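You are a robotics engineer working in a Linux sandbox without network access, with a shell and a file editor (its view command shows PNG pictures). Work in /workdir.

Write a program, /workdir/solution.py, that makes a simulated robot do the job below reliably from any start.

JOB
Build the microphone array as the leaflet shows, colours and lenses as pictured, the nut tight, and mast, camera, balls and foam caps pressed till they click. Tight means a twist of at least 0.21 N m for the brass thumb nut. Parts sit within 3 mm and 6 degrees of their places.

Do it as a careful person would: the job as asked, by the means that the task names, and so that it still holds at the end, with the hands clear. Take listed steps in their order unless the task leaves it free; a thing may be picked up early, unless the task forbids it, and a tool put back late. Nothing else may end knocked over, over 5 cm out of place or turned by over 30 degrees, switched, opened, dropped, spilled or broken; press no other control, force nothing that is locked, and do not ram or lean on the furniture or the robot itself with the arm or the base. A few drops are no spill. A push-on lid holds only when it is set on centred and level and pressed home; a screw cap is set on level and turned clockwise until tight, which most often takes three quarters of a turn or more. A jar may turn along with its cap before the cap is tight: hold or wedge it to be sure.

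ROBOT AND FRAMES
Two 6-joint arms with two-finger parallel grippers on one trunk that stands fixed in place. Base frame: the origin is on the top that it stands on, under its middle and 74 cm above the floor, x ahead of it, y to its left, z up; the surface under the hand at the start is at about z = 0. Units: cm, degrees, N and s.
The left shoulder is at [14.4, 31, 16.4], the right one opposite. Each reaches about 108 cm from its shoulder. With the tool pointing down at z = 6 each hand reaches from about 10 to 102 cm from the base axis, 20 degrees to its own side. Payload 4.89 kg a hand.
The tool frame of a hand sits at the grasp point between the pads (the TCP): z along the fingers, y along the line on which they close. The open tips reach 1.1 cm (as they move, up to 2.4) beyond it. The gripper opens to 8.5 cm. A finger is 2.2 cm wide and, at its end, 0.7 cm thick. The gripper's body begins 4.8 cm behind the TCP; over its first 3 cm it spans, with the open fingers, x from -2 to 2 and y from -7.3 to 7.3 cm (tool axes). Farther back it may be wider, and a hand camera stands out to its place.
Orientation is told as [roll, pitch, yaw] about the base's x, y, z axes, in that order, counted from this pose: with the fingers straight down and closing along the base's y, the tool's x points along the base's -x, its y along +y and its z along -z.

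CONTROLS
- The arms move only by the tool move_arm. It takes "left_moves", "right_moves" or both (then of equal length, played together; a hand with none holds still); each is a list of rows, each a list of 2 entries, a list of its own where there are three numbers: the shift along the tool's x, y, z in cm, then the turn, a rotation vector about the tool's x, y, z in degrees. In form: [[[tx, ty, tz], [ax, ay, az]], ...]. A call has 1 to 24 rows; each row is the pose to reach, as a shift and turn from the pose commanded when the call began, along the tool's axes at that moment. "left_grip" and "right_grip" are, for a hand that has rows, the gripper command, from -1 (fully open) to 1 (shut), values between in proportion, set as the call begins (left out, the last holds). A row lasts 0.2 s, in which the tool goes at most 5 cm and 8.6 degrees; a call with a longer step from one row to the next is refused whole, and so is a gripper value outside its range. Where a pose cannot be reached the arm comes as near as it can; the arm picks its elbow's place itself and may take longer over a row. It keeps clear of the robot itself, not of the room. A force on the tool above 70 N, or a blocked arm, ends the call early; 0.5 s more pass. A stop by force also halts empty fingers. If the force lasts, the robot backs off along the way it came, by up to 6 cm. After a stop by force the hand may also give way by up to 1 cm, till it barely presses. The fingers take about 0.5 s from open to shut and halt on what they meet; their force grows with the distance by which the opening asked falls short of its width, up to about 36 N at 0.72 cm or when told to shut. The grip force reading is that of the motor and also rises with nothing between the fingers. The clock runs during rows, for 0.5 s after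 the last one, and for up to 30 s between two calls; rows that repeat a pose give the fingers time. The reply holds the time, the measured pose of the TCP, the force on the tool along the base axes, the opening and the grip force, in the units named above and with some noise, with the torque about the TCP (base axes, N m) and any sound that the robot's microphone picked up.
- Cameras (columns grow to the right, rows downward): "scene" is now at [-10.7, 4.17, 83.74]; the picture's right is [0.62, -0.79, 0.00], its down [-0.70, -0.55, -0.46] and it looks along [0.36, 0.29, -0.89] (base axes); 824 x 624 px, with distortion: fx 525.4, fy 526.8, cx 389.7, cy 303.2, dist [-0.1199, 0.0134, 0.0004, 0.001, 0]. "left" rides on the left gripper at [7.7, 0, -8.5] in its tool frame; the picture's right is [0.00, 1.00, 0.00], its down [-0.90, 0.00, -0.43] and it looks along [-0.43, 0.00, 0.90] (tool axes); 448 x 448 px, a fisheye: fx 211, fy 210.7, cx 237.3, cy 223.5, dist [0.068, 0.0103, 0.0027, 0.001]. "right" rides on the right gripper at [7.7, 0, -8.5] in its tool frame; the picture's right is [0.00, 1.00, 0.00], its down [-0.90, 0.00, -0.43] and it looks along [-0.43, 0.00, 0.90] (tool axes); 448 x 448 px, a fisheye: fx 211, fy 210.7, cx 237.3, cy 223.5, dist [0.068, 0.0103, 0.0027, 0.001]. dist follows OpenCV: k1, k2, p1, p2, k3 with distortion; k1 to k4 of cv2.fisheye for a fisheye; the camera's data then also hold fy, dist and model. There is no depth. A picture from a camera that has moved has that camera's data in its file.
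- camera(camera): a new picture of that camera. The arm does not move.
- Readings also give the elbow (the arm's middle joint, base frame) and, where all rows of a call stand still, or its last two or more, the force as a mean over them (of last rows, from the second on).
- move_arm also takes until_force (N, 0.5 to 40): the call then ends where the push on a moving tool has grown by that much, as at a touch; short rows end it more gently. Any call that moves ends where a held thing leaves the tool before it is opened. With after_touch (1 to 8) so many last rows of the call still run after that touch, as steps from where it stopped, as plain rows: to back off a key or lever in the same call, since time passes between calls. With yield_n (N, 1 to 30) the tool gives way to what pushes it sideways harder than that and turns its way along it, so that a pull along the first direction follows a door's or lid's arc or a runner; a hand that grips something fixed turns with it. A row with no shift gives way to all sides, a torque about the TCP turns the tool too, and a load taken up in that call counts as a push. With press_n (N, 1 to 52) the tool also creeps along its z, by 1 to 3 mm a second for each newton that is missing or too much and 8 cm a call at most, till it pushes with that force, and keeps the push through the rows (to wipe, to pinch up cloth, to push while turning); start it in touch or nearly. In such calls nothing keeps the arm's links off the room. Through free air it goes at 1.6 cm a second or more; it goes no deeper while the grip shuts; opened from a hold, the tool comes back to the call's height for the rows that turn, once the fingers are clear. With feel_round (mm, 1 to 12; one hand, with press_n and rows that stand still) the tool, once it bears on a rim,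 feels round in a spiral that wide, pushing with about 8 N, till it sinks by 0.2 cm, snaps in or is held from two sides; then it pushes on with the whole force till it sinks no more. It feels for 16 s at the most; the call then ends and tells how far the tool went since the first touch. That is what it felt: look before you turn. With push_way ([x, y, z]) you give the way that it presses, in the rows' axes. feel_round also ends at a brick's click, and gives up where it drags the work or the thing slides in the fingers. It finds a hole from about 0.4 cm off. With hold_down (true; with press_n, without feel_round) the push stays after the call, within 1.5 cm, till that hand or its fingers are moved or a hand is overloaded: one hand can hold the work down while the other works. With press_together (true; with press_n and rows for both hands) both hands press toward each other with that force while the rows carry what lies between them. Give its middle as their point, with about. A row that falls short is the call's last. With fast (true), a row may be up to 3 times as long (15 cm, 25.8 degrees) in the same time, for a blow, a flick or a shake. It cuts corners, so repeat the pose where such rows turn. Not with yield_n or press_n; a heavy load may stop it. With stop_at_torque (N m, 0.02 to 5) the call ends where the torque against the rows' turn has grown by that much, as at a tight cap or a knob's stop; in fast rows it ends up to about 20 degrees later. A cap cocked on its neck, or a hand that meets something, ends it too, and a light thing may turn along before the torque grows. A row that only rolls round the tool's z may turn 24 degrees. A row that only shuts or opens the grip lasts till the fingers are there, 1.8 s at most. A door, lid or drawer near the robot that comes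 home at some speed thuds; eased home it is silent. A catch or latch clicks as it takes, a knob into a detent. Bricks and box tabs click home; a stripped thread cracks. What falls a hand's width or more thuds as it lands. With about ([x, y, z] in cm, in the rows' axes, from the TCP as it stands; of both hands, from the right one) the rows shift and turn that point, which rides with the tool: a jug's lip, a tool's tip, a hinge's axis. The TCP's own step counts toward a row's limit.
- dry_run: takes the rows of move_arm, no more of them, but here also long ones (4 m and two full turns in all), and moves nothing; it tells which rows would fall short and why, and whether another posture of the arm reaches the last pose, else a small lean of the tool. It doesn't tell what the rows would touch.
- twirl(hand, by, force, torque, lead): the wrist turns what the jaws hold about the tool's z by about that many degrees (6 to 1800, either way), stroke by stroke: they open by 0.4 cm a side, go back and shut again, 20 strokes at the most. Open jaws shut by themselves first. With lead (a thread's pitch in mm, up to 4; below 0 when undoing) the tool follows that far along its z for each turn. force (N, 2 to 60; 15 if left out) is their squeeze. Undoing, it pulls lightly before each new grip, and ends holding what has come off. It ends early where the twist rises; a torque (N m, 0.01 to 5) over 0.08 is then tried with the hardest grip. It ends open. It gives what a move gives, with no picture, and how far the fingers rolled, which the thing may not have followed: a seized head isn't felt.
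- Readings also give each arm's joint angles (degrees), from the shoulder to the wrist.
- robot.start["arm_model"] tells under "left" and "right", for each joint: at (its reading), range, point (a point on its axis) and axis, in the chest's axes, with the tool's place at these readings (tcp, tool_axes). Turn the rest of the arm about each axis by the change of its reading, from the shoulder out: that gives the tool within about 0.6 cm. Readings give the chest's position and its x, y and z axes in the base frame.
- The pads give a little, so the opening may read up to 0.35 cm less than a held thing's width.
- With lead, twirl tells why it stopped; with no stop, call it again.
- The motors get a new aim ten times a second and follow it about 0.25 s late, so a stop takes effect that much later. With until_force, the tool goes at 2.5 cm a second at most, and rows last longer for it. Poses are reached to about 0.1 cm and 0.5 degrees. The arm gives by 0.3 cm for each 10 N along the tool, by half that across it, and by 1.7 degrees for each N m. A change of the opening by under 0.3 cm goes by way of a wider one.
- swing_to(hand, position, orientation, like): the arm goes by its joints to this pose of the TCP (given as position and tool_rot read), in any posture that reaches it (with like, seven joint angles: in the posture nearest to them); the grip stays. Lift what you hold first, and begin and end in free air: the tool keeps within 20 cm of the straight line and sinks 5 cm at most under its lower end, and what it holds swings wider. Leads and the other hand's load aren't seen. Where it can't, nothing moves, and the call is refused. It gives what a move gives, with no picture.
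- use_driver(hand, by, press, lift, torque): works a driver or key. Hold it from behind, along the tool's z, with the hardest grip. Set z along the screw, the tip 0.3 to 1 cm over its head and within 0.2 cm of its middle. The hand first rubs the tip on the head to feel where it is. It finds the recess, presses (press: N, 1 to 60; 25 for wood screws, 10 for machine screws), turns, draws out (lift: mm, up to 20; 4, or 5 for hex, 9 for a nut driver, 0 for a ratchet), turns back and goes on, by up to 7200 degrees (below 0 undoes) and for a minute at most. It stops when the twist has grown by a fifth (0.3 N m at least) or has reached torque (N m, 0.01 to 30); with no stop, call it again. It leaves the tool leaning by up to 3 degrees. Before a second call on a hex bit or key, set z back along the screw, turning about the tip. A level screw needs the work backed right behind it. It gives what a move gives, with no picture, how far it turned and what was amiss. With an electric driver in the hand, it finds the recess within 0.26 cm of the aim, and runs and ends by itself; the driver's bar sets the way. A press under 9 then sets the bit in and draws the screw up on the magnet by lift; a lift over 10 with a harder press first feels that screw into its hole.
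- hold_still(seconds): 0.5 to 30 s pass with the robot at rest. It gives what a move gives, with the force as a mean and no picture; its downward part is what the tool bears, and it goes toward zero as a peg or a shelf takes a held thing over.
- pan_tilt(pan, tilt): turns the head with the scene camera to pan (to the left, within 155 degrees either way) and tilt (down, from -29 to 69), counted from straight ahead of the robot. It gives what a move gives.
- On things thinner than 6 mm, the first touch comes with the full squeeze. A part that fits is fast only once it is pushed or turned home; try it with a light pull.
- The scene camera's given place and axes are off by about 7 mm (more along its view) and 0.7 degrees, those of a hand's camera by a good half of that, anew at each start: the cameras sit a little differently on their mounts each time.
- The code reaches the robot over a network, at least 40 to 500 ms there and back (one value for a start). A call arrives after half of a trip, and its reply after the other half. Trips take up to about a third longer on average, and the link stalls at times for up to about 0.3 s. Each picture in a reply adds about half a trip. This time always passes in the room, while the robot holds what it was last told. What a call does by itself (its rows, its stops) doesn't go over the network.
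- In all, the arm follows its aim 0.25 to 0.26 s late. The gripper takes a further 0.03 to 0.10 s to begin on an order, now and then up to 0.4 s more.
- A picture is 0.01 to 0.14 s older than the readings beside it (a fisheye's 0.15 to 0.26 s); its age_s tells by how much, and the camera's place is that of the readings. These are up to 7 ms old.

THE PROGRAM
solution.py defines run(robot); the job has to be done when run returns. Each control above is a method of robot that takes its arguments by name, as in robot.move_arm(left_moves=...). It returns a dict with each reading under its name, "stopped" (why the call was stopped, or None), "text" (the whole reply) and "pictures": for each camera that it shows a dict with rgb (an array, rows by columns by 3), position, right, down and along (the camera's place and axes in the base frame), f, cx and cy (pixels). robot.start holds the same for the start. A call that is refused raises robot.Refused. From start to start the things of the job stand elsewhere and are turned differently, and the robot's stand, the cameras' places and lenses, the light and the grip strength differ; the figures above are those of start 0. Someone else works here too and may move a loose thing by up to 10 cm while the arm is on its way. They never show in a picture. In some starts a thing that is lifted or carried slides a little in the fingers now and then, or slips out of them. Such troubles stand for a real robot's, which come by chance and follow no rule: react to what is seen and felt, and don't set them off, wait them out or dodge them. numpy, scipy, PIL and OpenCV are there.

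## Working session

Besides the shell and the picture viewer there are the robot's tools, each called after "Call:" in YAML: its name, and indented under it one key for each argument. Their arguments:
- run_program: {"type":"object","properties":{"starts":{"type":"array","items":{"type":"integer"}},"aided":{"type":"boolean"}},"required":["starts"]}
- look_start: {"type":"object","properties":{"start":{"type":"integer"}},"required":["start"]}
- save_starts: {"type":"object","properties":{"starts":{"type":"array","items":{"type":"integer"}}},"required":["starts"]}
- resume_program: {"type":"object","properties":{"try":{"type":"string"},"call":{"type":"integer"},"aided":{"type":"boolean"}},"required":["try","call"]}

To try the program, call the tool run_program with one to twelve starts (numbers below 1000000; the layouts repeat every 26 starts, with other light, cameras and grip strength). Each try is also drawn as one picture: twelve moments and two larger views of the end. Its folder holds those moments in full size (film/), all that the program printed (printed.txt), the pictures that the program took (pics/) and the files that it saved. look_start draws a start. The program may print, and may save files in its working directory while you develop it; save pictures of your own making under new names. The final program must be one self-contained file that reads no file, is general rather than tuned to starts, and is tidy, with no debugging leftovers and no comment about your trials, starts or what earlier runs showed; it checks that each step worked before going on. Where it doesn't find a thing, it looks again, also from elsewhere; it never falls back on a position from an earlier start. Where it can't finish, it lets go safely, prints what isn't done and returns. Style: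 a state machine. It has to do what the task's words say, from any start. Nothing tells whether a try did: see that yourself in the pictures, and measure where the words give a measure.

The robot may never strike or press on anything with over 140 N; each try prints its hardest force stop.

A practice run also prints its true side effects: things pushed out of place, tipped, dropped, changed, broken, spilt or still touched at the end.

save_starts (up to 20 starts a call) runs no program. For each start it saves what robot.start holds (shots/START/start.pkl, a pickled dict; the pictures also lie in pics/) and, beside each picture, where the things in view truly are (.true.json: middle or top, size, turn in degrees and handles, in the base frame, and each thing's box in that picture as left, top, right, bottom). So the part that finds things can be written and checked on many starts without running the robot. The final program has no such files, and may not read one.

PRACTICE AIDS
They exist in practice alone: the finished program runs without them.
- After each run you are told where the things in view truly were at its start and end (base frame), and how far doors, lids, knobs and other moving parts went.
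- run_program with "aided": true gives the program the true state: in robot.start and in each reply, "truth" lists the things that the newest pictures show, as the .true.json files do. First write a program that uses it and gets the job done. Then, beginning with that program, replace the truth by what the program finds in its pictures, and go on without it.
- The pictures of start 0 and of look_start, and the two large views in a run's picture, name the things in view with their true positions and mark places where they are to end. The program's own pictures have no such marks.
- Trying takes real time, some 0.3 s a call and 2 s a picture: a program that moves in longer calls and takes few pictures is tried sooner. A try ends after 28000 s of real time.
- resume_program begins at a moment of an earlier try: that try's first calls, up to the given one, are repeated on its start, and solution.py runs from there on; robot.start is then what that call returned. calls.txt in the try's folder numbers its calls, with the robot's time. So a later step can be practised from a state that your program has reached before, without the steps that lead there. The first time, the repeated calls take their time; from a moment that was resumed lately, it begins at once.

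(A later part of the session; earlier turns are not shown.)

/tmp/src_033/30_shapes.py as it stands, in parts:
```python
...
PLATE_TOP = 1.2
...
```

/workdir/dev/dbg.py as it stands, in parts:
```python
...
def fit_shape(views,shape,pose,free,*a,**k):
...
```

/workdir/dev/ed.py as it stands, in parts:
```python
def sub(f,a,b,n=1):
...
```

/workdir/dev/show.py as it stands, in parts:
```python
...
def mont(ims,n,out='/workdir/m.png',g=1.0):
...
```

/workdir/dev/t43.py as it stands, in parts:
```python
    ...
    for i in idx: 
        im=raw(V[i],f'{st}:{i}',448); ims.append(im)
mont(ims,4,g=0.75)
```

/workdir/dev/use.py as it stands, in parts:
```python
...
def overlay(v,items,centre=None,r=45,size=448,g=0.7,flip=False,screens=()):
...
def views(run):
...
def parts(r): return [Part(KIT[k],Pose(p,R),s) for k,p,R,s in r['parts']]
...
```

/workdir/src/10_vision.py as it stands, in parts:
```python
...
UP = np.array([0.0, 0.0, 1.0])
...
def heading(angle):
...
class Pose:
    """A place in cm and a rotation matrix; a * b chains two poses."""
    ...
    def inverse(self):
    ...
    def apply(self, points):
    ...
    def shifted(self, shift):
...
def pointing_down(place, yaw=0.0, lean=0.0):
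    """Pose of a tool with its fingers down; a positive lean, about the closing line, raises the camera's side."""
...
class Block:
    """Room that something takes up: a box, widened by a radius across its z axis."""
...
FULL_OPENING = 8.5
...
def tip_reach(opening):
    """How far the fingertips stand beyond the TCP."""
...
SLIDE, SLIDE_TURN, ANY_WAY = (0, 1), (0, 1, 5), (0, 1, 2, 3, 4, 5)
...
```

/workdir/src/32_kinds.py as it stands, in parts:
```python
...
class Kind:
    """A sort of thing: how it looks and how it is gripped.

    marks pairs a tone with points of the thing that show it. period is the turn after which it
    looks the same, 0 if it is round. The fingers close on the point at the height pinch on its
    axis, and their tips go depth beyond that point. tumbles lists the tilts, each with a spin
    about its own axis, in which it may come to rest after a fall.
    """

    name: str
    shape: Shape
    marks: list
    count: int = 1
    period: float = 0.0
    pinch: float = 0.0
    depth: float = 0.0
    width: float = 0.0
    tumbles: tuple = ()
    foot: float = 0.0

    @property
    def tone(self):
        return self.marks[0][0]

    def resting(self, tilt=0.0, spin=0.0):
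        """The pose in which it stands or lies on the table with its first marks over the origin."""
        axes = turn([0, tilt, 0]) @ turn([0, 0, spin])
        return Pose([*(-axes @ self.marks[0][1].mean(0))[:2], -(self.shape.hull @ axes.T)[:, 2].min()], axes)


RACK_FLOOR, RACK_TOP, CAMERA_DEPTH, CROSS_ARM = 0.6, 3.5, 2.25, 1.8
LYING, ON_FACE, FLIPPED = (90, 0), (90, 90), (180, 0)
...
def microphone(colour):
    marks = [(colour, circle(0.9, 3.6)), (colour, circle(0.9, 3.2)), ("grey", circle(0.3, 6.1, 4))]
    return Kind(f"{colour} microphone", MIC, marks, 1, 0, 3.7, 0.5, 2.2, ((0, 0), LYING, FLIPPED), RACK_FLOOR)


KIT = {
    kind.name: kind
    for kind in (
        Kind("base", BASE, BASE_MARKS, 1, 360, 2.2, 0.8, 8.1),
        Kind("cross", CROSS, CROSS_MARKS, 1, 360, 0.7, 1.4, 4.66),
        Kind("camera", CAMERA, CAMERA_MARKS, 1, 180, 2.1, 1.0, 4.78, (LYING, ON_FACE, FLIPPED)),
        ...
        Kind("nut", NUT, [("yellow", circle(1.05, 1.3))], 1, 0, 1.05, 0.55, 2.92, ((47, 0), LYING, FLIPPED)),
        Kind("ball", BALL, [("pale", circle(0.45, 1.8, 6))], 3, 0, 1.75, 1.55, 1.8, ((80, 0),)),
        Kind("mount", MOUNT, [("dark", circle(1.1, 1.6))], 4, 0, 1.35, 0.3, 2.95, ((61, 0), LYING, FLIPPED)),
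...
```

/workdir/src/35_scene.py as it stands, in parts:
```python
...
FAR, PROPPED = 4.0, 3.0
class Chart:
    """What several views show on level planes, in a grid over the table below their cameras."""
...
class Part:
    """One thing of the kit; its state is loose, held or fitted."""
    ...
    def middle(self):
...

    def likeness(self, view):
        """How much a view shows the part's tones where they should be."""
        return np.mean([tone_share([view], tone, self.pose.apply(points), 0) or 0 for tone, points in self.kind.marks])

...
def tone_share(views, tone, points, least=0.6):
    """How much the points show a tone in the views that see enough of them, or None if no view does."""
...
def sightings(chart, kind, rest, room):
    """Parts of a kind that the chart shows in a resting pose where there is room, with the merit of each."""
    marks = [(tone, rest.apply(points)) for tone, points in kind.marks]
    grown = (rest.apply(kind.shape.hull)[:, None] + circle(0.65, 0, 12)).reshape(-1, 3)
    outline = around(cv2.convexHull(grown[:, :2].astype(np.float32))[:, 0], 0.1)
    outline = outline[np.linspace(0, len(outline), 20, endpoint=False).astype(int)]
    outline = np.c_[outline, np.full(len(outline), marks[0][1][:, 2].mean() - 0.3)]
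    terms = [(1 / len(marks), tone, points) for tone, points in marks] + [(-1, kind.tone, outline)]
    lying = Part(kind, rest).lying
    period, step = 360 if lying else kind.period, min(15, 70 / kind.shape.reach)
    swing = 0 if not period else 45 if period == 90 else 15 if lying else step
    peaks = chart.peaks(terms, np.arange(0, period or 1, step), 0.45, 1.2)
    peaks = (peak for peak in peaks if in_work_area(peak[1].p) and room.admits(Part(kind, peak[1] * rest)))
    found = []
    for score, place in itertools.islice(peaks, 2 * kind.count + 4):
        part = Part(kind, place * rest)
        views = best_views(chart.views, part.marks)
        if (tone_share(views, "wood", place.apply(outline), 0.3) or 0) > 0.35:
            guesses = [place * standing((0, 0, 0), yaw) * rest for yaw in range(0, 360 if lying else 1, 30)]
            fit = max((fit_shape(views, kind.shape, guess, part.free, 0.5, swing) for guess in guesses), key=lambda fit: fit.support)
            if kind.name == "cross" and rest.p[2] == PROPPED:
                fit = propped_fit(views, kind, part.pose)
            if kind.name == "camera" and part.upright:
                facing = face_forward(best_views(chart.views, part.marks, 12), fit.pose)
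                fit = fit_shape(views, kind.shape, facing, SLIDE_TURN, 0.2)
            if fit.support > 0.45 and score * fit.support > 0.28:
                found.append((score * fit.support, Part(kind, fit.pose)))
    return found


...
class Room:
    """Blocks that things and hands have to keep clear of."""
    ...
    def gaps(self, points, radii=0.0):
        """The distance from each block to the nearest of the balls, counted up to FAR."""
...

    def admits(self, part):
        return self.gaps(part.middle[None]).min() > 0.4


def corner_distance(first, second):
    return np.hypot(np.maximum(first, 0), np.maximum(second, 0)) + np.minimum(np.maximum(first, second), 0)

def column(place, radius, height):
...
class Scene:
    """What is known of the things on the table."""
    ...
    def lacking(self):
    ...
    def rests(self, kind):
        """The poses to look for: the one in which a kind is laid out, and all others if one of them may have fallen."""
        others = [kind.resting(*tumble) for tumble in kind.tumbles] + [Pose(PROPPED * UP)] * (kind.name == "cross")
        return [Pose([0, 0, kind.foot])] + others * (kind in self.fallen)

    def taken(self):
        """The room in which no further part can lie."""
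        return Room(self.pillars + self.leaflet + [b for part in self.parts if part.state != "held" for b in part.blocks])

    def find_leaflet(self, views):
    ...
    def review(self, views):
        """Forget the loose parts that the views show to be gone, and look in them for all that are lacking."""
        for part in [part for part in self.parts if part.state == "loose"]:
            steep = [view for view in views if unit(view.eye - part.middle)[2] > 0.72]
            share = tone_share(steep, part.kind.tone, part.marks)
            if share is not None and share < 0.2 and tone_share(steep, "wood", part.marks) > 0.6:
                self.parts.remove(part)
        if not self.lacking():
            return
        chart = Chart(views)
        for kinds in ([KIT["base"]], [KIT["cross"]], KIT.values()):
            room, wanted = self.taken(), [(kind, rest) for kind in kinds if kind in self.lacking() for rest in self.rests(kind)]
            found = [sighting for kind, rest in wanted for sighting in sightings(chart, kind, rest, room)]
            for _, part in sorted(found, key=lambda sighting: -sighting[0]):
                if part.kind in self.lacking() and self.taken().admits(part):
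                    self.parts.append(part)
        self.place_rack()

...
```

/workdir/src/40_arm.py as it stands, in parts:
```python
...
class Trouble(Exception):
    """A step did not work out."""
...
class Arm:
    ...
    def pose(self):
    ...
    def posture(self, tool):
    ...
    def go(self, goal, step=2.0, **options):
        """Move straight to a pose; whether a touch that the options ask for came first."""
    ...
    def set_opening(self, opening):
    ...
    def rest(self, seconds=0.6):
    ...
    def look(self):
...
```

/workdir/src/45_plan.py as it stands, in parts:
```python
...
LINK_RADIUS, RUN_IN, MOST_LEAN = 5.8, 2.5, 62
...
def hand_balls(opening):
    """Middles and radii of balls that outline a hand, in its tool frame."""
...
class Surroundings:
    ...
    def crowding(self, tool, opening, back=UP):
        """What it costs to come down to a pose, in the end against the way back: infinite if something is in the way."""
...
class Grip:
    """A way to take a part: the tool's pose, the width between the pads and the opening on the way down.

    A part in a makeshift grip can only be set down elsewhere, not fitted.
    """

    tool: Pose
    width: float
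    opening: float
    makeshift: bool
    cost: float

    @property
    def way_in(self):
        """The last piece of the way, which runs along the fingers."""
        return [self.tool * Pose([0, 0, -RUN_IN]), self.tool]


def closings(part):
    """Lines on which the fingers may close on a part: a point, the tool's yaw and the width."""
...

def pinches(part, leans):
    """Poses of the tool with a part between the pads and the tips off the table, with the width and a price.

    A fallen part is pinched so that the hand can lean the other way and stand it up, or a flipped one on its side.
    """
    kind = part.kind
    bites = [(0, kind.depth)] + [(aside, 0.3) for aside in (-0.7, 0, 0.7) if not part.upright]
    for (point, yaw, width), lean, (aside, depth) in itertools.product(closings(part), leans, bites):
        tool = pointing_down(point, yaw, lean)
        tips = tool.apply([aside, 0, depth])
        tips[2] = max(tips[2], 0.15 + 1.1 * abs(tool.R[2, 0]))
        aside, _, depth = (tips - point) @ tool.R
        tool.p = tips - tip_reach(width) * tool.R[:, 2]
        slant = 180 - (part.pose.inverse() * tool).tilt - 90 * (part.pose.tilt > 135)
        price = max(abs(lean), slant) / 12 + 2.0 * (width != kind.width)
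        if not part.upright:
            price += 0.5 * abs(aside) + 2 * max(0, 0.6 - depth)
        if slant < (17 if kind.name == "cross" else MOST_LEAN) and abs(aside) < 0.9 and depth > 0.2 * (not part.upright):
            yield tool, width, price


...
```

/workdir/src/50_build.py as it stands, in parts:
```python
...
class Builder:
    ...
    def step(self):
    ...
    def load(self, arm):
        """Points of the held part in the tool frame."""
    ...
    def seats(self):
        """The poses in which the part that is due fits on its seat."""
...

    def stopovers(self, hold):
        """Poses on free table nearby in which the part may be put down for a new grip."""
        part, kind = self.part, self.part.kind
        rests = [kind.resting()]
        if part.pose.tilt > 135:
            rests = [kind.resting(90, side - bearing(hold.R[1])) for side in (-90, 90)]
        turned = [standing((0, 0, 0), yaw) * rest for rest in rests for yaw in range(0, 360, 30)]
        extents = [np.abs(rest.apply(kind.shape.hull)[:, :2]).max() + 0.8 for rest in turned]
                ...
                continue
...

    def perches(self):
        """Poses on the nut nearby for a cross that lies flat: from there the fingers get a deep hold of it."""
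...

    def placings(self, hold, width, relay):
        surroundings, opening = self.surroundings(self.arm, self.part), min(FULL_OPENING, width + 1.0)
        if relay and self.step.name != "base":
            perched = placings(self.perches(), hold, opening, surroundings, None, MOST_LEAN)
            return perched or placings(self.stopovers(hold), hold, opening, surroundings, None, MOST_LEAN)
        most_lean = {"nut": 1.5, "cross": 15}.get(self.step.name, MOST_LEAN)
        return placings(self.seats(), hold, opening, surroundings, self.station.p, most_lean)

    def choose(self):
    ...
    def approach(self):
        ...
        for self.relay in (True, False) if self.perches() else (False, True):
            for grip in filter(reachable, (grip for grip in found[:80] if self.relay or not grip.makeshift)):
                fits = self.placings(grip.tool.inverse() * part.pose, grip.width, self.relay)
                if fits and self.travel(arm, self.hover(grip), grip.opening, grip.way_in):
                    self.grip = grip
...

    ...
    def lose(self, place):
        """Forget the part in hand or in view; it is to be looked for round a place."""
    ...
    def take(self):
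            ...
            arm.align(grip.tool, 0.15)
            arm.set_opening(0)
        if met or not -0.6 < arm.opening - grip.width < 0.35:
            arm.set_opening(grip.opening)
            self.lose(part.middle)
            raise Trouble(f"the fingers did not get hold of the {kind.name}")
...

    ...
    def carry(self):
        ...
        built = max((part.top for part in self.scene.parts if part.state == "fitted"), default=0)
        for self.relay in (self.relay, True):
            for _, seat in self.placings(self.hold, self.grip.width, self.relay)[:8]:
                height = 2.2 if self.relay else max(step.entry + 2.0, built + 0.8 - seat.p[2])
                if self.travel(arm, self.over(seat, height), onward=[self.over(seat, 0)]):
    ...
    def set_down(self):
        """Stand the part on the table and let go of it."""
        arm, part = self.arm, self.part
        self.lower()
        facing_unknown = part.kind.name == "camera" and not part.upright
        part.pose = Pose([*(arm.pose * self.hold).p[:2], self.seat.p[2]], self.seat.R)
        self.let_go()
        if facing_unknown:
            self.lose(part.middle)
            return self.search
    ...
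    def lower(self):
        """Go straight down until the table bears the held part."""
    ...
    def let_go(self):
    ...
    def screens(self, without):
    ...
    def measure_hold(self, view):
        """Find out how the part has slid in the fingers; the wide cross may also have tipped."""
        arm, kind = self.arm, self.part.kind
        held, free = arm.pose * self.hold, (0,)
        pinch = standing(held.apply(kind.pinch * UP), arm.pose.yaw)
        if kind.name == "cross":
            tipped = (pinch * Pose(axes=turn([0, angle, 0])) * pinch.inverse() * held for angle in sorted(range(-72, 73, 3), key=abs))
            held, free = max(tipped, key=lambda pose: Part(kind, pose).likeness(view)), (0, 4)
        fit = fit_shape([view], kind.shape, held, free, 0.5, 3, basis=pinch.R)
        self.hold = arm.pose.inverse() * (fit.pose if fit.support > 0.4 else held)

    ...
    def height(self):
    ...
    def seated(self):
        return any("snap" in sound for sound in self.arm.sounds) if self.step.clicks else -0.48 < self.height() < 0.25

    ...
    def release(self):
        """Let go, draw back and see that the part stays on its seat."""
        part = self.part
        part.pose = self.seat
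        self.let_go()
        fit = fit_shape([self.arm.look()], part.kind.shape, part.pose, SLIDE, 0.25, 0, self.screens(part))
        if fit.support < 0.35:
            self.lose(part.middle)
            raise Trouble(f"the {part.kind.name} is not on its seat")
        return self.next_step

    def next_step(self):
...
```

```bash
cd /workdir && cp -r src /tmp/src_0915 && cat > /tmp/e1.py <<'E'
from dev.ed import sub
sub('32_kinds.py','1.55, 1.8, ((80, 0),))','1.55, 1.8, ((80, 0), FLIPPED))')
# scene
sub('35_scene.py','''    def likeness(self, view):''','''    @property
    def bottom(self):
        return self.pose.apply(self.kind.shape.hull)[:, 2].min()

    def likeness(self, view):''')
sub('35_scene.py','''        if (tone_share(views, "wood", place.apply(outline), 0.3) or 0) > 0.35:
''','''        if part.bottom > 1 or (tone_share(views, "wood", place.apply(outline), 0.3) or 0) > 0.35:
''')
sub('35_scene.py','''            if fit.support > 0.45 and score * fit.support > 0.28:
''','''            apart = room.gaps(fit.pose.apply(kind.shape.hull)).min() > -0.6
            if apart and fit.support > 0.45 and score * fit.support > 0.28:
''')
sub('35_scene.py','''    def admits(self, part):
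        return self.gaps(part.middle[None]).min() > 0.4
''','''    def admits(self, part):
        """Whether a part's middle is in free room, and over something that bears it if it is off the table."""
        beneath = np.array([[*part.middle[:2], part.bottom - 0.5]])
        borne = part.bottom < 1 or part.kind.name == "cross" or self.gaps(beneath).min() < 0
        return borne and self.gaps(part.middle[None]).min() > 0.4
''')
sub('35_scene.py','''        others = [kind.resting(*tumble) for tumble in kind.tumbles] + [Pose(PROPPED * UP)] * (kind.name == "cross")
        return [Pose([0, 0, kind.foot])] + others * (kind in self.fallen)

    def taken(self):
        """The room in which no further part can lie."""
        return Room(self.pillars + self.leaflet + [b for part in self.parts if part.state != "held" for b in part.blocks])
''','''        rests = [Pose(kind.foot * UP)]
        if kind in self.fallen and kind.name == "cross":
            rests.append(Pose(PROPPED * UP))
        elif kind in self.fallen and kind.tumbles:
            tumbled = [Pose()] + [kind.resting(*tumble) for tumble in kind.tumbles]
            rests += [rest.shifted(level * UP) for level in (0, PLATE_TOP, RACK_TOP) for rest in tumbled][not kind.foot :]
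        return rests

    def taken(self, pose):
        """The room in which no further part can lie; the rack is open to those that stand on its floor."""
        placed = [block for part in self.parts if part.state != "held" for block in part.blocks]
        return Room(self.pillars + self.leaflet + placed + self.rack * (pose.p[2] != RACK_FLOOR))
''')
sub('35_scene.py','''            room, wanted = self.taken(), [(kind, rest) for kind in kinds if kind in self.lacking() for rest in self.rests(kind)]
            found = [sighting for kind, rest in wanted for sighting in sightings(chart, kind, rest, room)]
''','''            wanted = [(kind, rest) for kind in kinds if kind in self.lacking() for rest in self.rests(kind)]
            found = [sighting for kind, rest in wanted for sighting in sightings(chart, kind, rest, self.taken(rest))]
''')
sub('35_scene.py','self.taken().admits(part)','self.taken(part.pose).admits(part)')
sub('32_kinds.py','((0, 0), LYING, FLIPPED), RACK_FLOOR)','(LYING, FLIPPED), RACK_FLOOR)')
E
python3 -m dev.ed 2>/dev/null; PYTHONPATH=$PYTHONPATH:/workdir python3 /tmp/e1.py; cat dev/ed.py; cat dev/t9.py; cat dev/sim.py
```

```text
def sub(f,a,b,n=1):
    f='/workdir/src/'+f if '/' not in f else f
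    s=open(f).read(); assert s.count(a)>=1,(f,a); open(f,'w').write(s.replace(a,b,n))
from dev.t5 import *
import multiprocessing as mp
NM={'array base':'base','white cross':'cross','square mast':'mast','brass thumb nut':'nut','stereo camera':'camera','marker ball':'ball','rubber mount':'mount','round foam cap':'cap',**{c+' pencil microphone':c+' microphone' for c in RINGS}}
def job(n):
    V=load(n); T=truths(n); t=time.time(); out=[]
    sc=Scene([column((6,42),7.5,3),column((6,42),6.3,22.5),column((6,-42),6.3,22.5),column((0,0),5,80)])
    vs=V[1:7]+V[15:22]+[V[11]]
    sc.find_leaflet(vs); sc.review(vs); sc.chart_table(vs+V[7:15])
    msg=[]
    for p in sc.parts:
        m=min(T,key=lambda t:np.hypot(*(t['centre'][:2]-p.pose.p[:2]))); d=p.pose.p[:2]-m['centre'][:2]
        if np.hypot(*d)>0.7 or NM[m['name']]!=p.kind.name: msg.append((p.kind.name,p.pose.p[:2].round(),NM[m['name']] if np.hypot(*d)<2 else ''))
    miss=[t['name'] for t in T if not any(np.hypot(*(t['centre'][:2]-p.pose.p[:2]))<0.7 and NM[t['name']]==p.kind.name for p in sc.parts)]
    S,r=sc.free_table; ok=(S[:,0]>35)&(S[:,1]<20)&(S[:,1]>-30)
    print(n,'%.1fs'%(time.time()-t),len(sc.leaflet),'lack',[k.name for k in sc.lacking()],'miss',miss,msg,S[ok][r[ok].argmax()][:2],r[ok].max().round(1),flush=True)
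    return sc
if __name__=='__main__':
    cv2.setNumThreads(1)
    res=mp.Pool(2).map(job,range(26))
    pickle.dump([([(p.kind.name,p.pose.p,p.pose.R) for p in s.parts],[(b.pose.p,b.pose.R,b.half,b.radius) for b in s.leaflet],s.free_table) for s in res],open('dev/scenes.pkl','wb'))
from dev.use import *
import dev.use as U, io, contextlib
S=pickle.load(open('dev/scenes.pkl','rb'))
class Robot:
    class Refused(Exception): pass
    def __init__(s):
        s.P={'left':pointing_down([39.9,51,33.8]),'right':pointing_down([38.4,6,31.7])}; s.w={'left':8.5,'right':8.5}; s.n=0; s.rows=0; s.log=[]
        s.start={**s.rep(),'arm_model':{'left':{'point':[[6,42,0]]},'right':{'point':[[6,-42,0]]}},'chest position':[0,0,16.4]}
    def rep(s,text='',stopped=None):
        r={'text':text,'stopped':stopped}; s.n+=1
        for h,P in s.P.items():
            r[h+'_position']=P.p.copy(); r[h+'_tool_rot']=Rotation.from_matrix(P.R@DOWN).as_euler('xyz',degrees=True); r[h+'_grip_width']=s.w[h]; r[h+'_contact_force']=[0,0,0]; r[h+'_moment']=[0,0,0]; r[h+'_finger_force']=30
        return r
    def move_arm(s,**k):
        h='left' if 'left_moves' in k else 'right'; rows=np.array(k[h+'_moves']); s.rows+=len(rows)
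        d=np.diff(np.r_[np.zeros((1,2,3)),rows],axis=0); assert len(rows)<=24 and np.linalg.norm(d[:,0],axis=1).max()<5 and np.linalg.norm(d[:,1],axis=1).max()<8.6,d
        s.P[h]=s.P[h]*Pose().nudged(rows[-1].ravel())
        if h+'_grip' in k: s.w[h]=s.b.grip.width if k[h+'_grip']>0.99 else (1-k[h+'_grip'])*4.25
        if 'until_force' in k and s.b.hold is not None:
            z=(s.P[h]*s.b.hold).p[2]-s.b.seat.p[2]
            if z<0: s.P[h]=s.P[h].shifted(-z*UP); return s.rep('heard: snap','touch')
        return s.rep()
    def dry_run(s,**k): s.n+=1; return {'text':'every row'}
    def hold_still(s,**k): return s.rep()
    def twirl(s,**k): return {**s.rep('','torque asked'),'fingers rolled':2160}
U.fit_shape=lambda v,sh,pose,*a,**k: Fit(pose,1,100)
U.tone_share=lambda *a,**k:1.0
U.face_forward=lambda v,p:p
U.calibrate=lambda v,m:(m,0.01)
class FV:
    eye=np.array([0,0,30.])
    def remount(s,m): pass
U.Arm.look=lambda s:FV()
def job(n,verbose=False,edit=None):
    r=Robot(); b=r.b=Builder(r); sc=b.scene; t=time.time(); out=[]
    def leaf(v): sc.leaflet=[Block(Pose(p,R),h,rr) for p,R,h,rr in S[n][1]]; return True
    def chart(v): sc.free_table=S[n][2 if sc.parts else 3]
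    def review(v,*a,**k):
        if not sc.parts:
            sc.parts=[Part(KIT[k],Pose(p,R)) for k,p,R in S[n][0]]; sc.place_rack()
            if edit: edit(sc)
    sc.find_leaflet,sc.chart_table,sc.review=leaf,chart,review
    tk=b.take
    def take():
        lean=round(180-b.grip.tool.tilt)
        if lean or b.relay or b.grip.cost>2.5: out.append('%s%s l%d c%.1f%s'%(b.step.name[:5],b.arm.side[0].upper(),lean,b.grip.cost,' RELAY'*b.relay))
        return tk()
    b.take=take
    sd=b.set_down
    def set_down():
        if b.relay: out.append('set %s'%b.seat.p[:2].round())
        return sd()
    b.set_down=set_down
    f=io.StringIO()
    with contextlib.redirect_stdout(f): b.run()
    print(n,'%.0fs'%(time.time()-t),r.n,'calls',r.rows,'rows',b.station.p[:2].round(),'edge',round(sc.aside[0].pose.p[1]+40),' | '.join(out),f.getvalue()[:300].replace('\n','; '),flush=True)
if __name__=='__main__':
    import multiprocessing as mp
    mp.Pool(2).map(job,[int(a) for a in sys.argv[1:]] or range(26),1)
```

```bash
cd /workdir && cat > /tmp/e2.py <<'E'
from dev.ed import sub
sub('35_scene.py','''            tumbled = [Pose()] + [kind.resting(*tumble) for tumble in kind.tumbles]
            rests += [rest.shifted(level * UP) for level in (0, PLATE_TOP, RACK_TOP) for rest in tumbled][not kind.foot :]
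''','''            tumbled = [Pose()] + [kind.resting(*tumble) for tumble in kind.tumbles]
            rests += [rest.shifted(level * UP) for level in (0, PLATE_TOP, RACK_TOP) for rest in tumbled]
''')
sub('45_plan.py','''    A part in a makeshift grip can only be set down elsewhere, not fitted.
    """

    tool: Pose
    width: float
    opening: float
    makeshift: bool
    cost: float
''','''    use tells what it is good for: to "fit" the part, to "stand" it up elsewhere, or only to "shift" it as it lies.
    """

    tool: Pose
    width: float
    use: str
    cost: float
    opening: float = FULL_OPENING
''')
s=open('/workdir/src/45_plan.py').read()
a=s.index('def pinches(part, leans):'); b=s.index('def placings(')
s=s[:a]+'''def bite(part, point, yaw, lean, width, aside, depth):
    """The tool's pose with its tips aside of and beyond a point, yet off what a fallen part lies on, and how far they are."""
    tool = pointing_down(point, yaw, lean)
    tips = tool.apply([aside, 0, depth])
    tips[2] = max(tips[2], part.bottom * (not part.upright) + 0.15 + 1.1 * abs(tool.R[2, 0]))
    aside, _, depth = (tips - point) @ tool.R
    return Pose(tips - tip_reach(width) * tool.R[:, 2], tool.R), aside, depth


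def pinches(part, leans):
    """Grips across a part's own axes, with their prices.

    A fallen part is pinched so that the hand can lean the other way and stand it up, or a flipped one on its side.
    """
    kind = part.kind
    bites = [(0, kind.depth)] + [(aside, 0.3) for aside in (-0.7, 0, 0.7) if not part.upright]
    for (point, yaw, width), lean, offsets in itertools.product(closings(part), leans, bites):
        tool, aside, depth = bite(part, point, yaw, lean, width, *offsets)
        slant = 180 - (part.pose.inverse() * tool).tilt - 90 * (part.pose.tilt > 135)
        price = max(abs(lean), slant) / 12 + 2.0 * (width != kind.width)
        if not part.upright:
            price += 0.5 * abs(aside) + 2 * max(0, 0.6 - depth)
        if slant < (17 if kind.name == "cross" else MOST_LEAN) and abs(aside) < 0.9 and depth > 0.2 * (not part.upright):
            yield Grip(tool, width, "fit" if part.upright and width != CROSS_ARM * (kind.name == "cross") else "stand", price)


def snatches(part):
    """Grips from any side on a small part that is hemmed in, with their prices; the narrowest are best."""
    hull = part.pose.apply(part.kind.shape.hull)
    pinch = part.pose.apply(part.kind.pinch * UP) if part.kind.name == "ball" else part.middle
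    for yaw, lean, aside in itertools.product(range(0, 360, 15), (0, 20, -20), (-0.75, 0, 0.75)):
        way = heading(yaw + 90)
        across = (hull - pinch) @ way
        width = np.ptp(across)
        tool, aside, depth = bite(part, pinch + way * (across.max() - width / 2), yaw, lean, width, aside, 0.5)
        if width < 6.5 and abs(aside) < 0.9 and depth > 0.2:
            yield Grip(tool, width, "shift", 5 + width + abs(lean) / 12 + 0.5 * abs(aside))


def grips(part, surroundings, leans):
    """The grips on a part for which there is room, best first."""
    arm, own = surroundings.arm, Room(part.blocks)

    def with_room(candidates):
        for grip in (grip for grip in candidates if arm.posture(grip.tool).possible):
            swing = abs(arm.posture(grip.tool).roll - arm.posture(arm.pose).roll)
            choices = []
            for spare, risk in ((1.5, 0.0), (0.8, 0.5)):
                opening = min(FULL_OPENING, grip.width + spare)
                points, radii = hand_balls(round(opening, 1))
                if own.gaps(grip.tool.apply(points), radii).min() > 0.08:
                    choices.append((surroundings.crowding(grip.tool, opening, -grip.tool.R[:, 2]) + risk, opening))
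            crowding, grip.opening = min(choices, default=(np.inf, 0))
            grip.cost += crowding + swing / 600
            if np.isfinite(grip.cost):
                yield grip

    found = list(with_room(pinches(part, leans)))
    if len(leans) > 1 and len(found) < 8 and part.kind.tumbles:
        found += with_room(snatches(part))
    return sorted(found, key=lambda grip: grip.cost)


'''+s[b:]
open('/workdir/src/45_plan.py','w').write(s)

B='50_build.py'
sub(B,'''    def stopovers(self, hold):
        """Poses on free table nearby in which the part may be put down for a new grip."""
        part, kind = self.part, self.part.kind
        rests = [kind.resting()]
        if part.pose.tilt > 135:
''','''    def stopovers(self, grip, hold):
        """Poses on free table nearby in which the part may be put down for a new grip."""
        part, kind = self.part, self.part.kind
        rests = [kind.resting()]
        if grip.use == "shift":
            rests = [part.pose.shifted(-np.r_[part.middle[:2], part.bottom])]
        elif part.pose.tilt > 135:
''')
sub(B,'''    def placings(self, hold, width, relay):
        surroundings, opening = self.surroundings(self.arm, self.part), min(FULL_OPENING, width + 1.0)
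        if relay and self.step.name != "base":
            perched = placings(self.perches(), hold, opening, surroundings, None, MOST_LEAN)
            return perched or placings(self.stopovers(hold), hold, opening, surroundings, None, MOST_LEAN)
        most_lean = {"nut": 1.5, "cross": 15}.get(self.step.name, MOST_LEAN)
        return placings(self.seats(), hold, opening, surroundings, self.station.p, most_lean)
''','''    def placings(self, grip, hold, relay):
        """Where a part held so can be put: on its seat, or as a relay on a stopover."""
        surroundings, opening = self.surroundings(self.arm, self.part), min(FULL_OPENING, grip.width + 1.0)
        if relay and self.step.name != "base":
            perched = placings(self.perches(), hold, opening, surroundings, None, MOST_LEAN)
            return perched or placings(self.stopovers(grip, hold), hold, opening, surroundings, None, MOST_LEAN)
        most_lean = {"nut": 1.5, "cross": 15}.get(self.step.name, MOST_LEAN)
        return placings(self.seats() * (grip.use == "fit"), hold, opening, surroundings, self.station.p, most_lean)
''')
sub(B,'''if self.relay or not grip.makeshift)):
                fits = self.placings(grip.tool.inverse() * part.pose, grip.width, self.relay)
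''','''if self.relay or grip.use == "fit")):
                fits = self.placings(grip, grip.tool.inverse() * part.pose, self.relay)
''')
sub(B,'''            arm.set_opening(0)
        if met or not -0.6''','''            arm.set_opening(0)
            if grip.use == "shift" and arm.opening > 1.0:
                grip.width = arm.opening
        if met or not -0.6''')
sub(B,'''        for self.relay in (self.relay, True):
            for _, seat in self.placings(self.hold, self.grip.width, self.relay)[:8]:
''','''        for self.relay in (self.relay, not self.relay):
            for _, seat in self.placings(self.grip, self.hold, self.relay)[:8]:
''')
sub(B,'''        """Stand the part on the table and let go of it."""
        arm, part = self.arm, self.part
        self.lower()
        facing_unknown = part.kind.name == "camera" and not part.upright
        part.pose = Pose([*(arm.pose * self.hold).p[:2], self.seat.p[2]], self.seat.R)
        self.let_go()
        if facing_unknown:
''','''        """Put the part on the table and let go of it; look for it anew unless it is clear how it stands."""
        arm, part = self.arm, self.part
        self.lower()
        facing_unknown = part.kind.name == "camera" and not part.upright
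        part.pose = Pose([*(arm.pose * self.hold).p[:2], self.seat.p[2]], self.seat.R)
        self.let_go()
        if facing_unknown or not part.upright:
''')
sub(B,'''        """Find out how the part has slid in the fingers; the wide cross may also have tipped."""
        arm, kind = self.arm, self.part.kind
        held, free = arm.pose * self.hold, (0,)
''','''        """Find out how the part has slid across or along the fingers; the wide cross may also have tipped."""
        arm, kind = self.arm, self.part.kind
        held, tipping = arm.pose * self.hold, ()
''')
sub(B,'''            held, free = max(tipped, key=lambda pose: Part(kind, pose).likeness(view)), (0, 4)
        fit = fit_shape([view], kind.shape, held, free, 0.5, 3, basis=pinch.R)
''','''            held, tipping = max(tipped, key=lambda pose: Part(kind, pose).likeness(view)), (4,)
        fit = fit_shape([view], kind.shape, held, (0, *tipping), 0.5, 3, basis=pinch.R)
        along = fit_shape([view], kind.shape, held, (2, *tipping), 1.1, 3, basis=pinch.R)
        if abs(along.pose.p[2] - held.p[2]) > 0.25 and along.support > fit.support - 0.03:
            fit = along
''')
sub(B,'-0.48 < self.height() < 0.25','-0.48 < self.height() < 0.3')
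sub(B,'''        """Let go, draw back and see that the part stays on its seat."""
        part = self.part
        part.pose = self.seat
        self.let_go()
        fit = fit_shape([self.arm.look()], part.kind.shape, part.pose, SLIDE, 0.25, 0, self.screens(part))
        if fit.support < 0.35:
            self.lose(part.middle)
            raise Trouble(f"the {part.kind.name} is not on its seat")
        return self.next_step
''','''        """Let go, draw back and see that the part stays on its seat; one that only rests there has to sit square."""
        part, shape = self.part, self.part.kind.shape
        part.pose, self.grip.tool = self.seat, self.arm.pose
        self.let_go()
        fit = fit_shape([self.arm.look()], shape, part.pose, SLIDE, 0.25, 0, self.screens(part))
        square = fit.support > 0.58 and np.linalg.norm(fit.pose.p - part.pose.p) < 0.2 + shape.reach / 300
        if not (square or self.step.clicks or self.step.name == "nut" or self.gripped > 2):
            return self.take_back
        if fit.support < 0.35:
            self.lose(part.middle)
            raise Trouble(f"the {part.kind.name} is not on its seat")
        return self.next_step

    def take_back(self):
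        """Take hold again of a part that does not sit square."""
        arm, part, width = self.arm, self.part, self.grip.width
        self.gripped += 1
        if not arm.go(self.grip.tool, 0.4, until_force=4):
            arm.set_opening(0)
        if abs(arm.opening - width) < 0.6:
            self.hold, part.state = self.grip.tool.inverse() * self.seat, "held"
        else:
            arm.set_opening(width + 1.0)
            self.lose(part.middle)
        raise Trouble(f"the {part.kind.name} does not sit square")
''')
E
PYTHONPATH=$PYTHONPATH:/workdir python3 /tmp/e2.py; grep -n "makeshift" src/*.py; cp dev/scenes.pkl /tmp/scenes_keep.pkl; OMP_NUM_THREADS=1 python3 -m dev.t9 | cut -c1-150 | grep -v "lack \[\] miss \[\] \[\]"; cp /tmp/scenes_keep.pkl dev/scenes.pkl
```

```text
multiprocessing.pool.RemoteTraceback: 
"""
Traceback (most recent call last):
  File "/workdir/dev/t9.py", line 8, in job
    sc.find_leaflet(vs); sc.review(vs); sc.chart_table(vs+V[7:15])
                         ~~~~~~~~~^^^^
  File "/workdir/src/35_scene.py", line 291, in review
    found = [sighting for kind, rest in wanted for sighting in sightings(chart, kind, rest, self.taken(rest))]
                                                                                            ~~~~~~~~~~^^^^^^
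  File "/workdir/src/35_scene.py", line 247, in taken
    return Room(self.pillars + self.leaflet + placed + self.rack * (pose.p[2] != RACK_FLOOR))
                                                       ~~~~~~~~~~^~~~~~~~~~~~~~~~~~~~~~~~~~~
TypeError: can't multiply sequence by non-int of type 'numpy.bool'
"""

The above exception was the direct cause of the following exception:

Traceback (most recent call last):
  File "/workdir/dev/t9.py", line 19, in <module>
    res=mp.Pool(2).map(job,range(26))
TypeError: can't multiply sequence by non-int of type 'numpy.bool'
```

```bash
cd /workdir && cat > /tmp/e3.py <<'E'
from dev.ed import sub
sub('35_scene.py','self.rack * (pose.p[2] != RACK_FLOOR))','([] if pose.p[2] == RACK_FLOOR else self.rack))')
sub('45_plan.py','''            yield Grip(tool, width, "fit" if part.upright and width != CROSS_ARM * (kind.name == "cross") else "stand", price)
''','''            makeshift = not part.upright or (kind.name == "cross" and width == CROSS_ARM)
            yield Grip(tool, width, "stand" if makeshift else "fit", price)
''')
E
PYTHONPATH=$PYTHONPATH:/workdir python3 /tmp/e3.py; OMP_NUM_THREADS=1 python3 -m dev.t9 | cut -c1-150 | grep -v "lack \[\] miss \[\] \[\]"; cp /tmp/scenes_keep.pkl dev/scenes.pkl
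cat > dev/t49.py <<'E'
from dev.use import *
import multiprocessing as mp
CASES=[(66,'ball',49),(33,'ball',48),(58,'ball',40),(61,'ball',None),(59,'mount',72),(11,'mount',70),(34,'mount',72),(34,'red microphone',96),(62,'camera',36),(42,'camera',31),(70,'camera',None),(61,'mast',None),(59,'nut',59),(58,'camera',31)]
def job(c):
    st,name,i=c; V=views((38,st))
    if i is None: i=next(j for j,r in enumerate(V) if r['state']=='search' and r['step']==name)
    f=open(f'runs/038_start{st}/snaps.pkl','rb'); s=pickle.load(f)
    ub=lambda bs:[Block(Pose(p,R),h,r) for p,R,h,r in bs]
    sc=Scene([column((6,42),7.5,3),column((6,-42),7.5,3)]); sc.parts=parts(V[i]); sc.leaflet=ub(s['leaflet']); sc.rack=ub(s['rack']); sc.fallen.add(KIT[name])
    vs=[mk(V[j]) for j in range(i,i+3)]; t=time.time(); before=set(sc.parts)
    ch=Chart(vs); k=KIT[name]
    F=sorted([(m,p) for rest in sc.rests(k) for m,p in sightings(ch,k,rest,sc.taken(rest))],key=lambda x:-x[0])
    T=[(t['centre'],t['yaw'],t['tilt']) for j in range(i,i+3) for t in V[j]['truth'] if name.split()[-1] in t['name'] and name.split()[0] in t['name'] and not any(np.linalg.norm(np.array(t['centre'])-p.middle)<1 for p in sc.parts)][:1]
    print(c,'%.0fs'%(time.time()-t),'truth',T,'\n    '+'\n    '.join(f'{m:.2f} {p.middle} y{p.pose.yaw:.0f} t{p.pose.tilt:.0f} b{p.bottom:.1f}' for m,p in F[:4]),flush=True)
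if __name__=='__main__':
    cv2.setNumThreads(1); mp.Pool(2).map(job,CASES,1)
E
OMP_NUM_THREADS=1 python3 -m dev.t49
```

```text
4 6.6s 2 lack [] miss [] [('cap', array([ 8., 15.]), ''), ('ball', array([14., 14.]), ''), ('ball', array([25., -1.]), ''), ('ball', array([35.,  4.])
0 6.9s 2 lack [] miss [] [('ball', array([38.,  9.]), '')] [56.62 -8.63] 17.5
5 6.8s 2 lack [] miss [] [('ball', array([17., -1.]), ''), ('ball', array([10.,  5.]), ''), ('ball', array([31.,  2.]), '')] [ 56.   -11.15] 17.5
1 6.7s 2 lack [] miss [] [('ball', array([24.,  3.]), ''), ('ball', array([37.,  7.]), ''), ('ball', array([13., 11.]), '')] [ 56.4 -11.4] 17.5
6 6.9s 2 lack [] miss [] [('cap', array([23., 14.]), ''), ('ball', array([26.,  5.]), ''), ('ball', array([22.,  1.]), ''), ('ball', array([9., 0.]), 
2 6.8s 2 lack [] miss [] [('ball', array([30., -1.]), ''), ('ball', array([20.,  2.]), ''), ('ball', array([ 7., 15.]), '')] [55.97 -9.02] 17.5
7 6.7s 2 lack [] miss [] [('ball', array([13.,  6.]), ''), ('ball', array([25., -1.]), '')] [55.23 -0.8 ] 17.0
3 7.0s 2 lack [] miss [] [('ball', array([10.,  9.]), ''), ('ball', array([23.,  3.]), ''), ('ball', array([41., 11.]), '')] [ 56.19 -11.01] 17.5
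8 6.7s 2 lack [] miss [] [('ball', array([22., -3.]), ''), ('ball', array([13., -1.]), ''), ('ball', array([31.,  3.]), '')] [36.21  9.26] 19.5
12 6.9s 2 lack [] miss [] [('ball', array([16.,  1.]), ''), ('ball', array([20., -1.]), ''), ('ball', array([33.,  2.]), '')] [ 56.39 -10.67] 17.5
9 6.9s 2 lack [] miss [] [('ball', array([24.,  7.]), ''), ('ball', array([26., -2.]), '')] [ 56.29 -12.53] 17.5
13 8.7s 2 lack ['base'] miss ['array base'] [('ball', array([21., -3.]), ''), ('ball', array([18., -0.]), ''), ('ball', array([39.,  8.]), '')] [ 56.2
10 6.9s 2 lack [] miss [] [('ball', array([15., 10.]), ''), ('ball', array([24., 10.]), ''), ('ball', array([25., -2.]), '')] [36.35  9.1 ] 19.5
14 7.0s 2 lack [] miss [] [('ball', array([16.,  1.]), ''), ('ball', array([28., -3.]), ''), ('ball', array([11., -0.]), '')] [ 55.29 -12.6 ] 17.0
11 6.8s 2 lack [] miss [] [('ball', array([14.,  2.]), ''), ('ball', array([21.,  3.]), ''), ('ball', array([43., 14.]), '')] [ 56.07 -10.73] 17.5
15 7.2s 2 lack [] miss [] [('ball', array([33.,  2.]), '')] [ 55.57 -11.84] 17.0
16 6.7s 2 lack [] miss [] [('ball', array([43.,  7.]), ''), ('ball', array([19., -3.]), ''), ('ball', array([11.,  3.]), '')] [ 55.96 -10.6 ] 17.5
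20 7.1s 2 lack [] miss [] [('ball', array([15., -2.]), ''), ('ball', array([29., -2.]), ''), ('ball', array([39., 11.]), '')] [36.27 10.39] 19.5
17 6.9s 2 lack [] miss [] [('cap', array([31.,  6.]), ''), ('ball', array([43.,  7.]), ''), ('ball', array([29., -1.]), ''), ('ball', array([6., 5.]),
21 6.9s 2 lack [] miss [] [('cap', array([ 9., 12.]), ''), ('ball', array([14.,  1.]), ''), ('ball', array([44.,  6.]), ''), ('ball', array([30.,  6.]
18 6.8s 2 lack [] miss [] [('ball', array([45.,  8.]), ''), ('ball', array([19.,  1.]), '')] [56.07  0.83] 18.0
22 7.0s 2 lack [] miss [] [('ball', array([17., -2.]), ''), ('ball', array([26.,  6.]), ''), ('ball', array([46., 12.]), '')] [ 55.45 -12.59] 17.0
19 7.0s 2 lack [] miss [] [('ball', array([30., 15.]), ''), ('ball', array([29.,  6.]), '')] [ 55.86 -12.01] 17.5
23 7.0s 2 lack [] miss [] [('ball', array([24.,  0.]), ''), ('ball', array([34.,  3.]), '')] [ 56.32 -10.54] 17.5
24 7.0s 2 lack [] miss [] [('cap', array([10.,  7.]), ''), ('ball', array([20., -0.]), ''), ('ball', array([7., 2.]), ''), ('ball', array([24.,  1.]),
25 7.0s 2 lack [] miss [] [('ball', array([10.,  9.]), ''), ('ball', array([28.,  4.]), ''), ('ball', array([35.,  3.]), '')] [56.05 -9.31] 17.5
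(66, 'ball', 49) 2s truth [] 
    0.86 [33.43  0.83  0.88] y81 t80 b0.0
    0.48 [33.51  1.31  1.35] y-0 t180 b0.0
    0.48 [33.57  1.37  1.35] y-0 t0 b0.0
    0.48 [33.57  1.37  1.35] y-0 t0 b0.0
(33, 'ball', 48) 2s truth [] 
    0.41 [38.63 -3.12  0.88] y123 t80 b0.0
    0.32 [41.96 -4.27  2.08] y-29 t80 b1.2
    0.29 [ 48.59 -11.     0.88] y-104 t80 b0.0
(61, 'ball', None) 1s truth [] 
    0.83 [28.84 -0.8   0.88] y10 t80 b-0.0
    0.55 [29.23 -0.73  1.35] y-0 t180 b0.0
    0.44 [28.96 -0.96  1.35] y-0 t0 b0.0
    0.44 [28.96 -0.96  1.35] y-0 t0 b0.0
(58, 'ball', 40) 2s truth [] 
    0.28 [30.37 32.49  1.35] y-0 t0 b0.0
    0.28 [30.37 32.49  1.35] y-0 t0 b0.0
(11, 'mount', 70) 8s truth [([39.7, 30.6, 0.9], -97.0, 180)] 
    0.53 [39.72 30.47  0.9 ] y-0 t180 b0.0
    0.43 [40.   30.09  1.31] y148 t61 b0.0
    0.41 [27.5   8.4   2.51] y-108 t61 b1.2
    0.40 [24.49 20.9   2.51] y-135 t61 b1.2
(59, 'mount', 72) 15s truth [([28.2, 13.5, 1.5], 17.0, 90)] 
    0.61 [28.09 13.43  1.5 ] y-73 t90 b0.0
    0.42 [24.89 19.34  2.7 ] y-137 t90 b1.2
    0.40 [24.89 20.01  2.51] y-101 t61 b1.2
    0.39 [26.48 24.35  2.51] y126 t61 b1.2
(34, 'red microphone', 96) 2s truth [([35.9, 13.2, 6.5], -130.0, 0)] 
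    0.50 [35.97 13.37  6.6 ] y-0 t0 b3.5
    0.28 [ 37.31 -10.36   1.09] y90 t90 b0.0
(34, 'mount', 72) 10s truth [([30.5, 34.4, 1.5], 143.0, 90)] 
    0.59 [30.69 34.44  1.5 ] y52 t90 b0.0
    0.54 [30.85 35.07  1.31] y-92 t61 b0.0
    0.44 [25.58 18.95  2.51] y100 t61 b1.2
    0.42 [26.23  6.74  2.51] y-52 t61 b1.2
(62, 'camera', 36) 13s truth [([42.3, 48.0, 1.7], 85.0, 180)] 
    0.39 [40.16 -1.01  2.37] y-7 t90 b0.0
    0.38 [42.34 47.16  1.7 ] y85 t0 b0.0
    0.38 [42.34 47.16  1.7 ] y85 t0 b0.0
    0.38 [39.42 -2.53  3.57] y-80 t90 b1.2
(42, 'camera', 31) 15s truth [([33.8, 63.9, 2.1], -64.0, 20)] 
    0.56 [33.64 63.67  1.7 ] y112 t0 b0.0
    0.56 [33.64 63.67  1.7 ] y112 t0 b0.0
    0.55 [19.8  25.07  1.11] y-176 t90 b-0.0
    0.42 [26.91 28.64  2.31] y-131 t90 b1.2
(61, 'mast', None) 6s truth [([30.7, 39.5, 5.3], 141.0, 0)] 
    0.57 [25.75  9.46  1.  ] y-88 t90 b0.0
    0.45 [32.35 62.51  2.2 ] y48 t90 b1.2
    0.44 [26.04 18.42  1.  ] y-109 t90 b0.0
    0.42 [13.98 22.92  1.  ] y100 t90 b0.0
(59, 'nut', 59) 1s truth [([27.0, 63.7, 0.8], -121.0, 0)] 
    0.85 [26.99 63.59  0.75] y-0 t0 b0.0
    0.85 [26.99 63.59  0.75] y-0 t0 b0.0
    0.59 [27.05 63.89  1.21] y-102 t47 b0.0
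    0.39 [26.51 63.19  1.47] y27 t90 b0.0
(70, 'camera', None) 13s truth [([35.1, 61.7, 2.4], -80.0, 90)] 
    0.48 [35.24 61.66  2.37] y95 t90 b0.0
    0.40 [27.5  19.67  2.31] y-115 t90 b1.2
    0.37 [34.92 61.69  1.7 ] y-79 t0 b0.0
    0.37 [34.92 61.69  1.7 ] y-79 t0 b0.0
(58, 'camera', 31) 16s truth [([39.7, 59.0, 1.7], -97.0, 0)] 
    0.69 [39.4  58.74  1.7 ] y-97 t0 b0.0
    0.69 [39.4  58.74  1.7 ] y-97 t0 b0.0
    0.44 [14.98 20.01  1.11] y3 t90 b0.0
    0.43 [40.04 59.03  1.11] y-143 t90 b0.0
```

```bash
cd /workdir && cat > dev/t44.py <<'E'
from dev.use import *
ims=[]
def z(st,i,c,r=32):
    v=mk(views((38,st))[i]); im=overlay(v,[],np.array(c),r=r,size=256,g=0.7).copy(); cv2.putText(im,f'{st}:{i}',(2,16),0,0.55,(255,255,0),2); ims.append(im)
for i in (36,37,38): z(62,i,(42.3,48,1.7),36)
V=views((38,70)); i0=next(j for j,r in enumerate(V) if r['state']=='search' and r['step']=='camera')
for i in range(i0,i0+3): z(70,i,(35.1,61.7,2.4),36)
for i in (31,32,33): z(58,i,(39.7,59,1.7),36)
V=views((38,61)); i0=next(j for j,r in enumerate(V) if r['state']=='search' and r['step']=='mast')
for i in range(i0,i0+3): z(61,i,(30.7,39.5,7),60)
mont(ims,6)
E
OMP_NUM_THREADS=1 python3 -m dev.t44
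```

```text
(no output)
```

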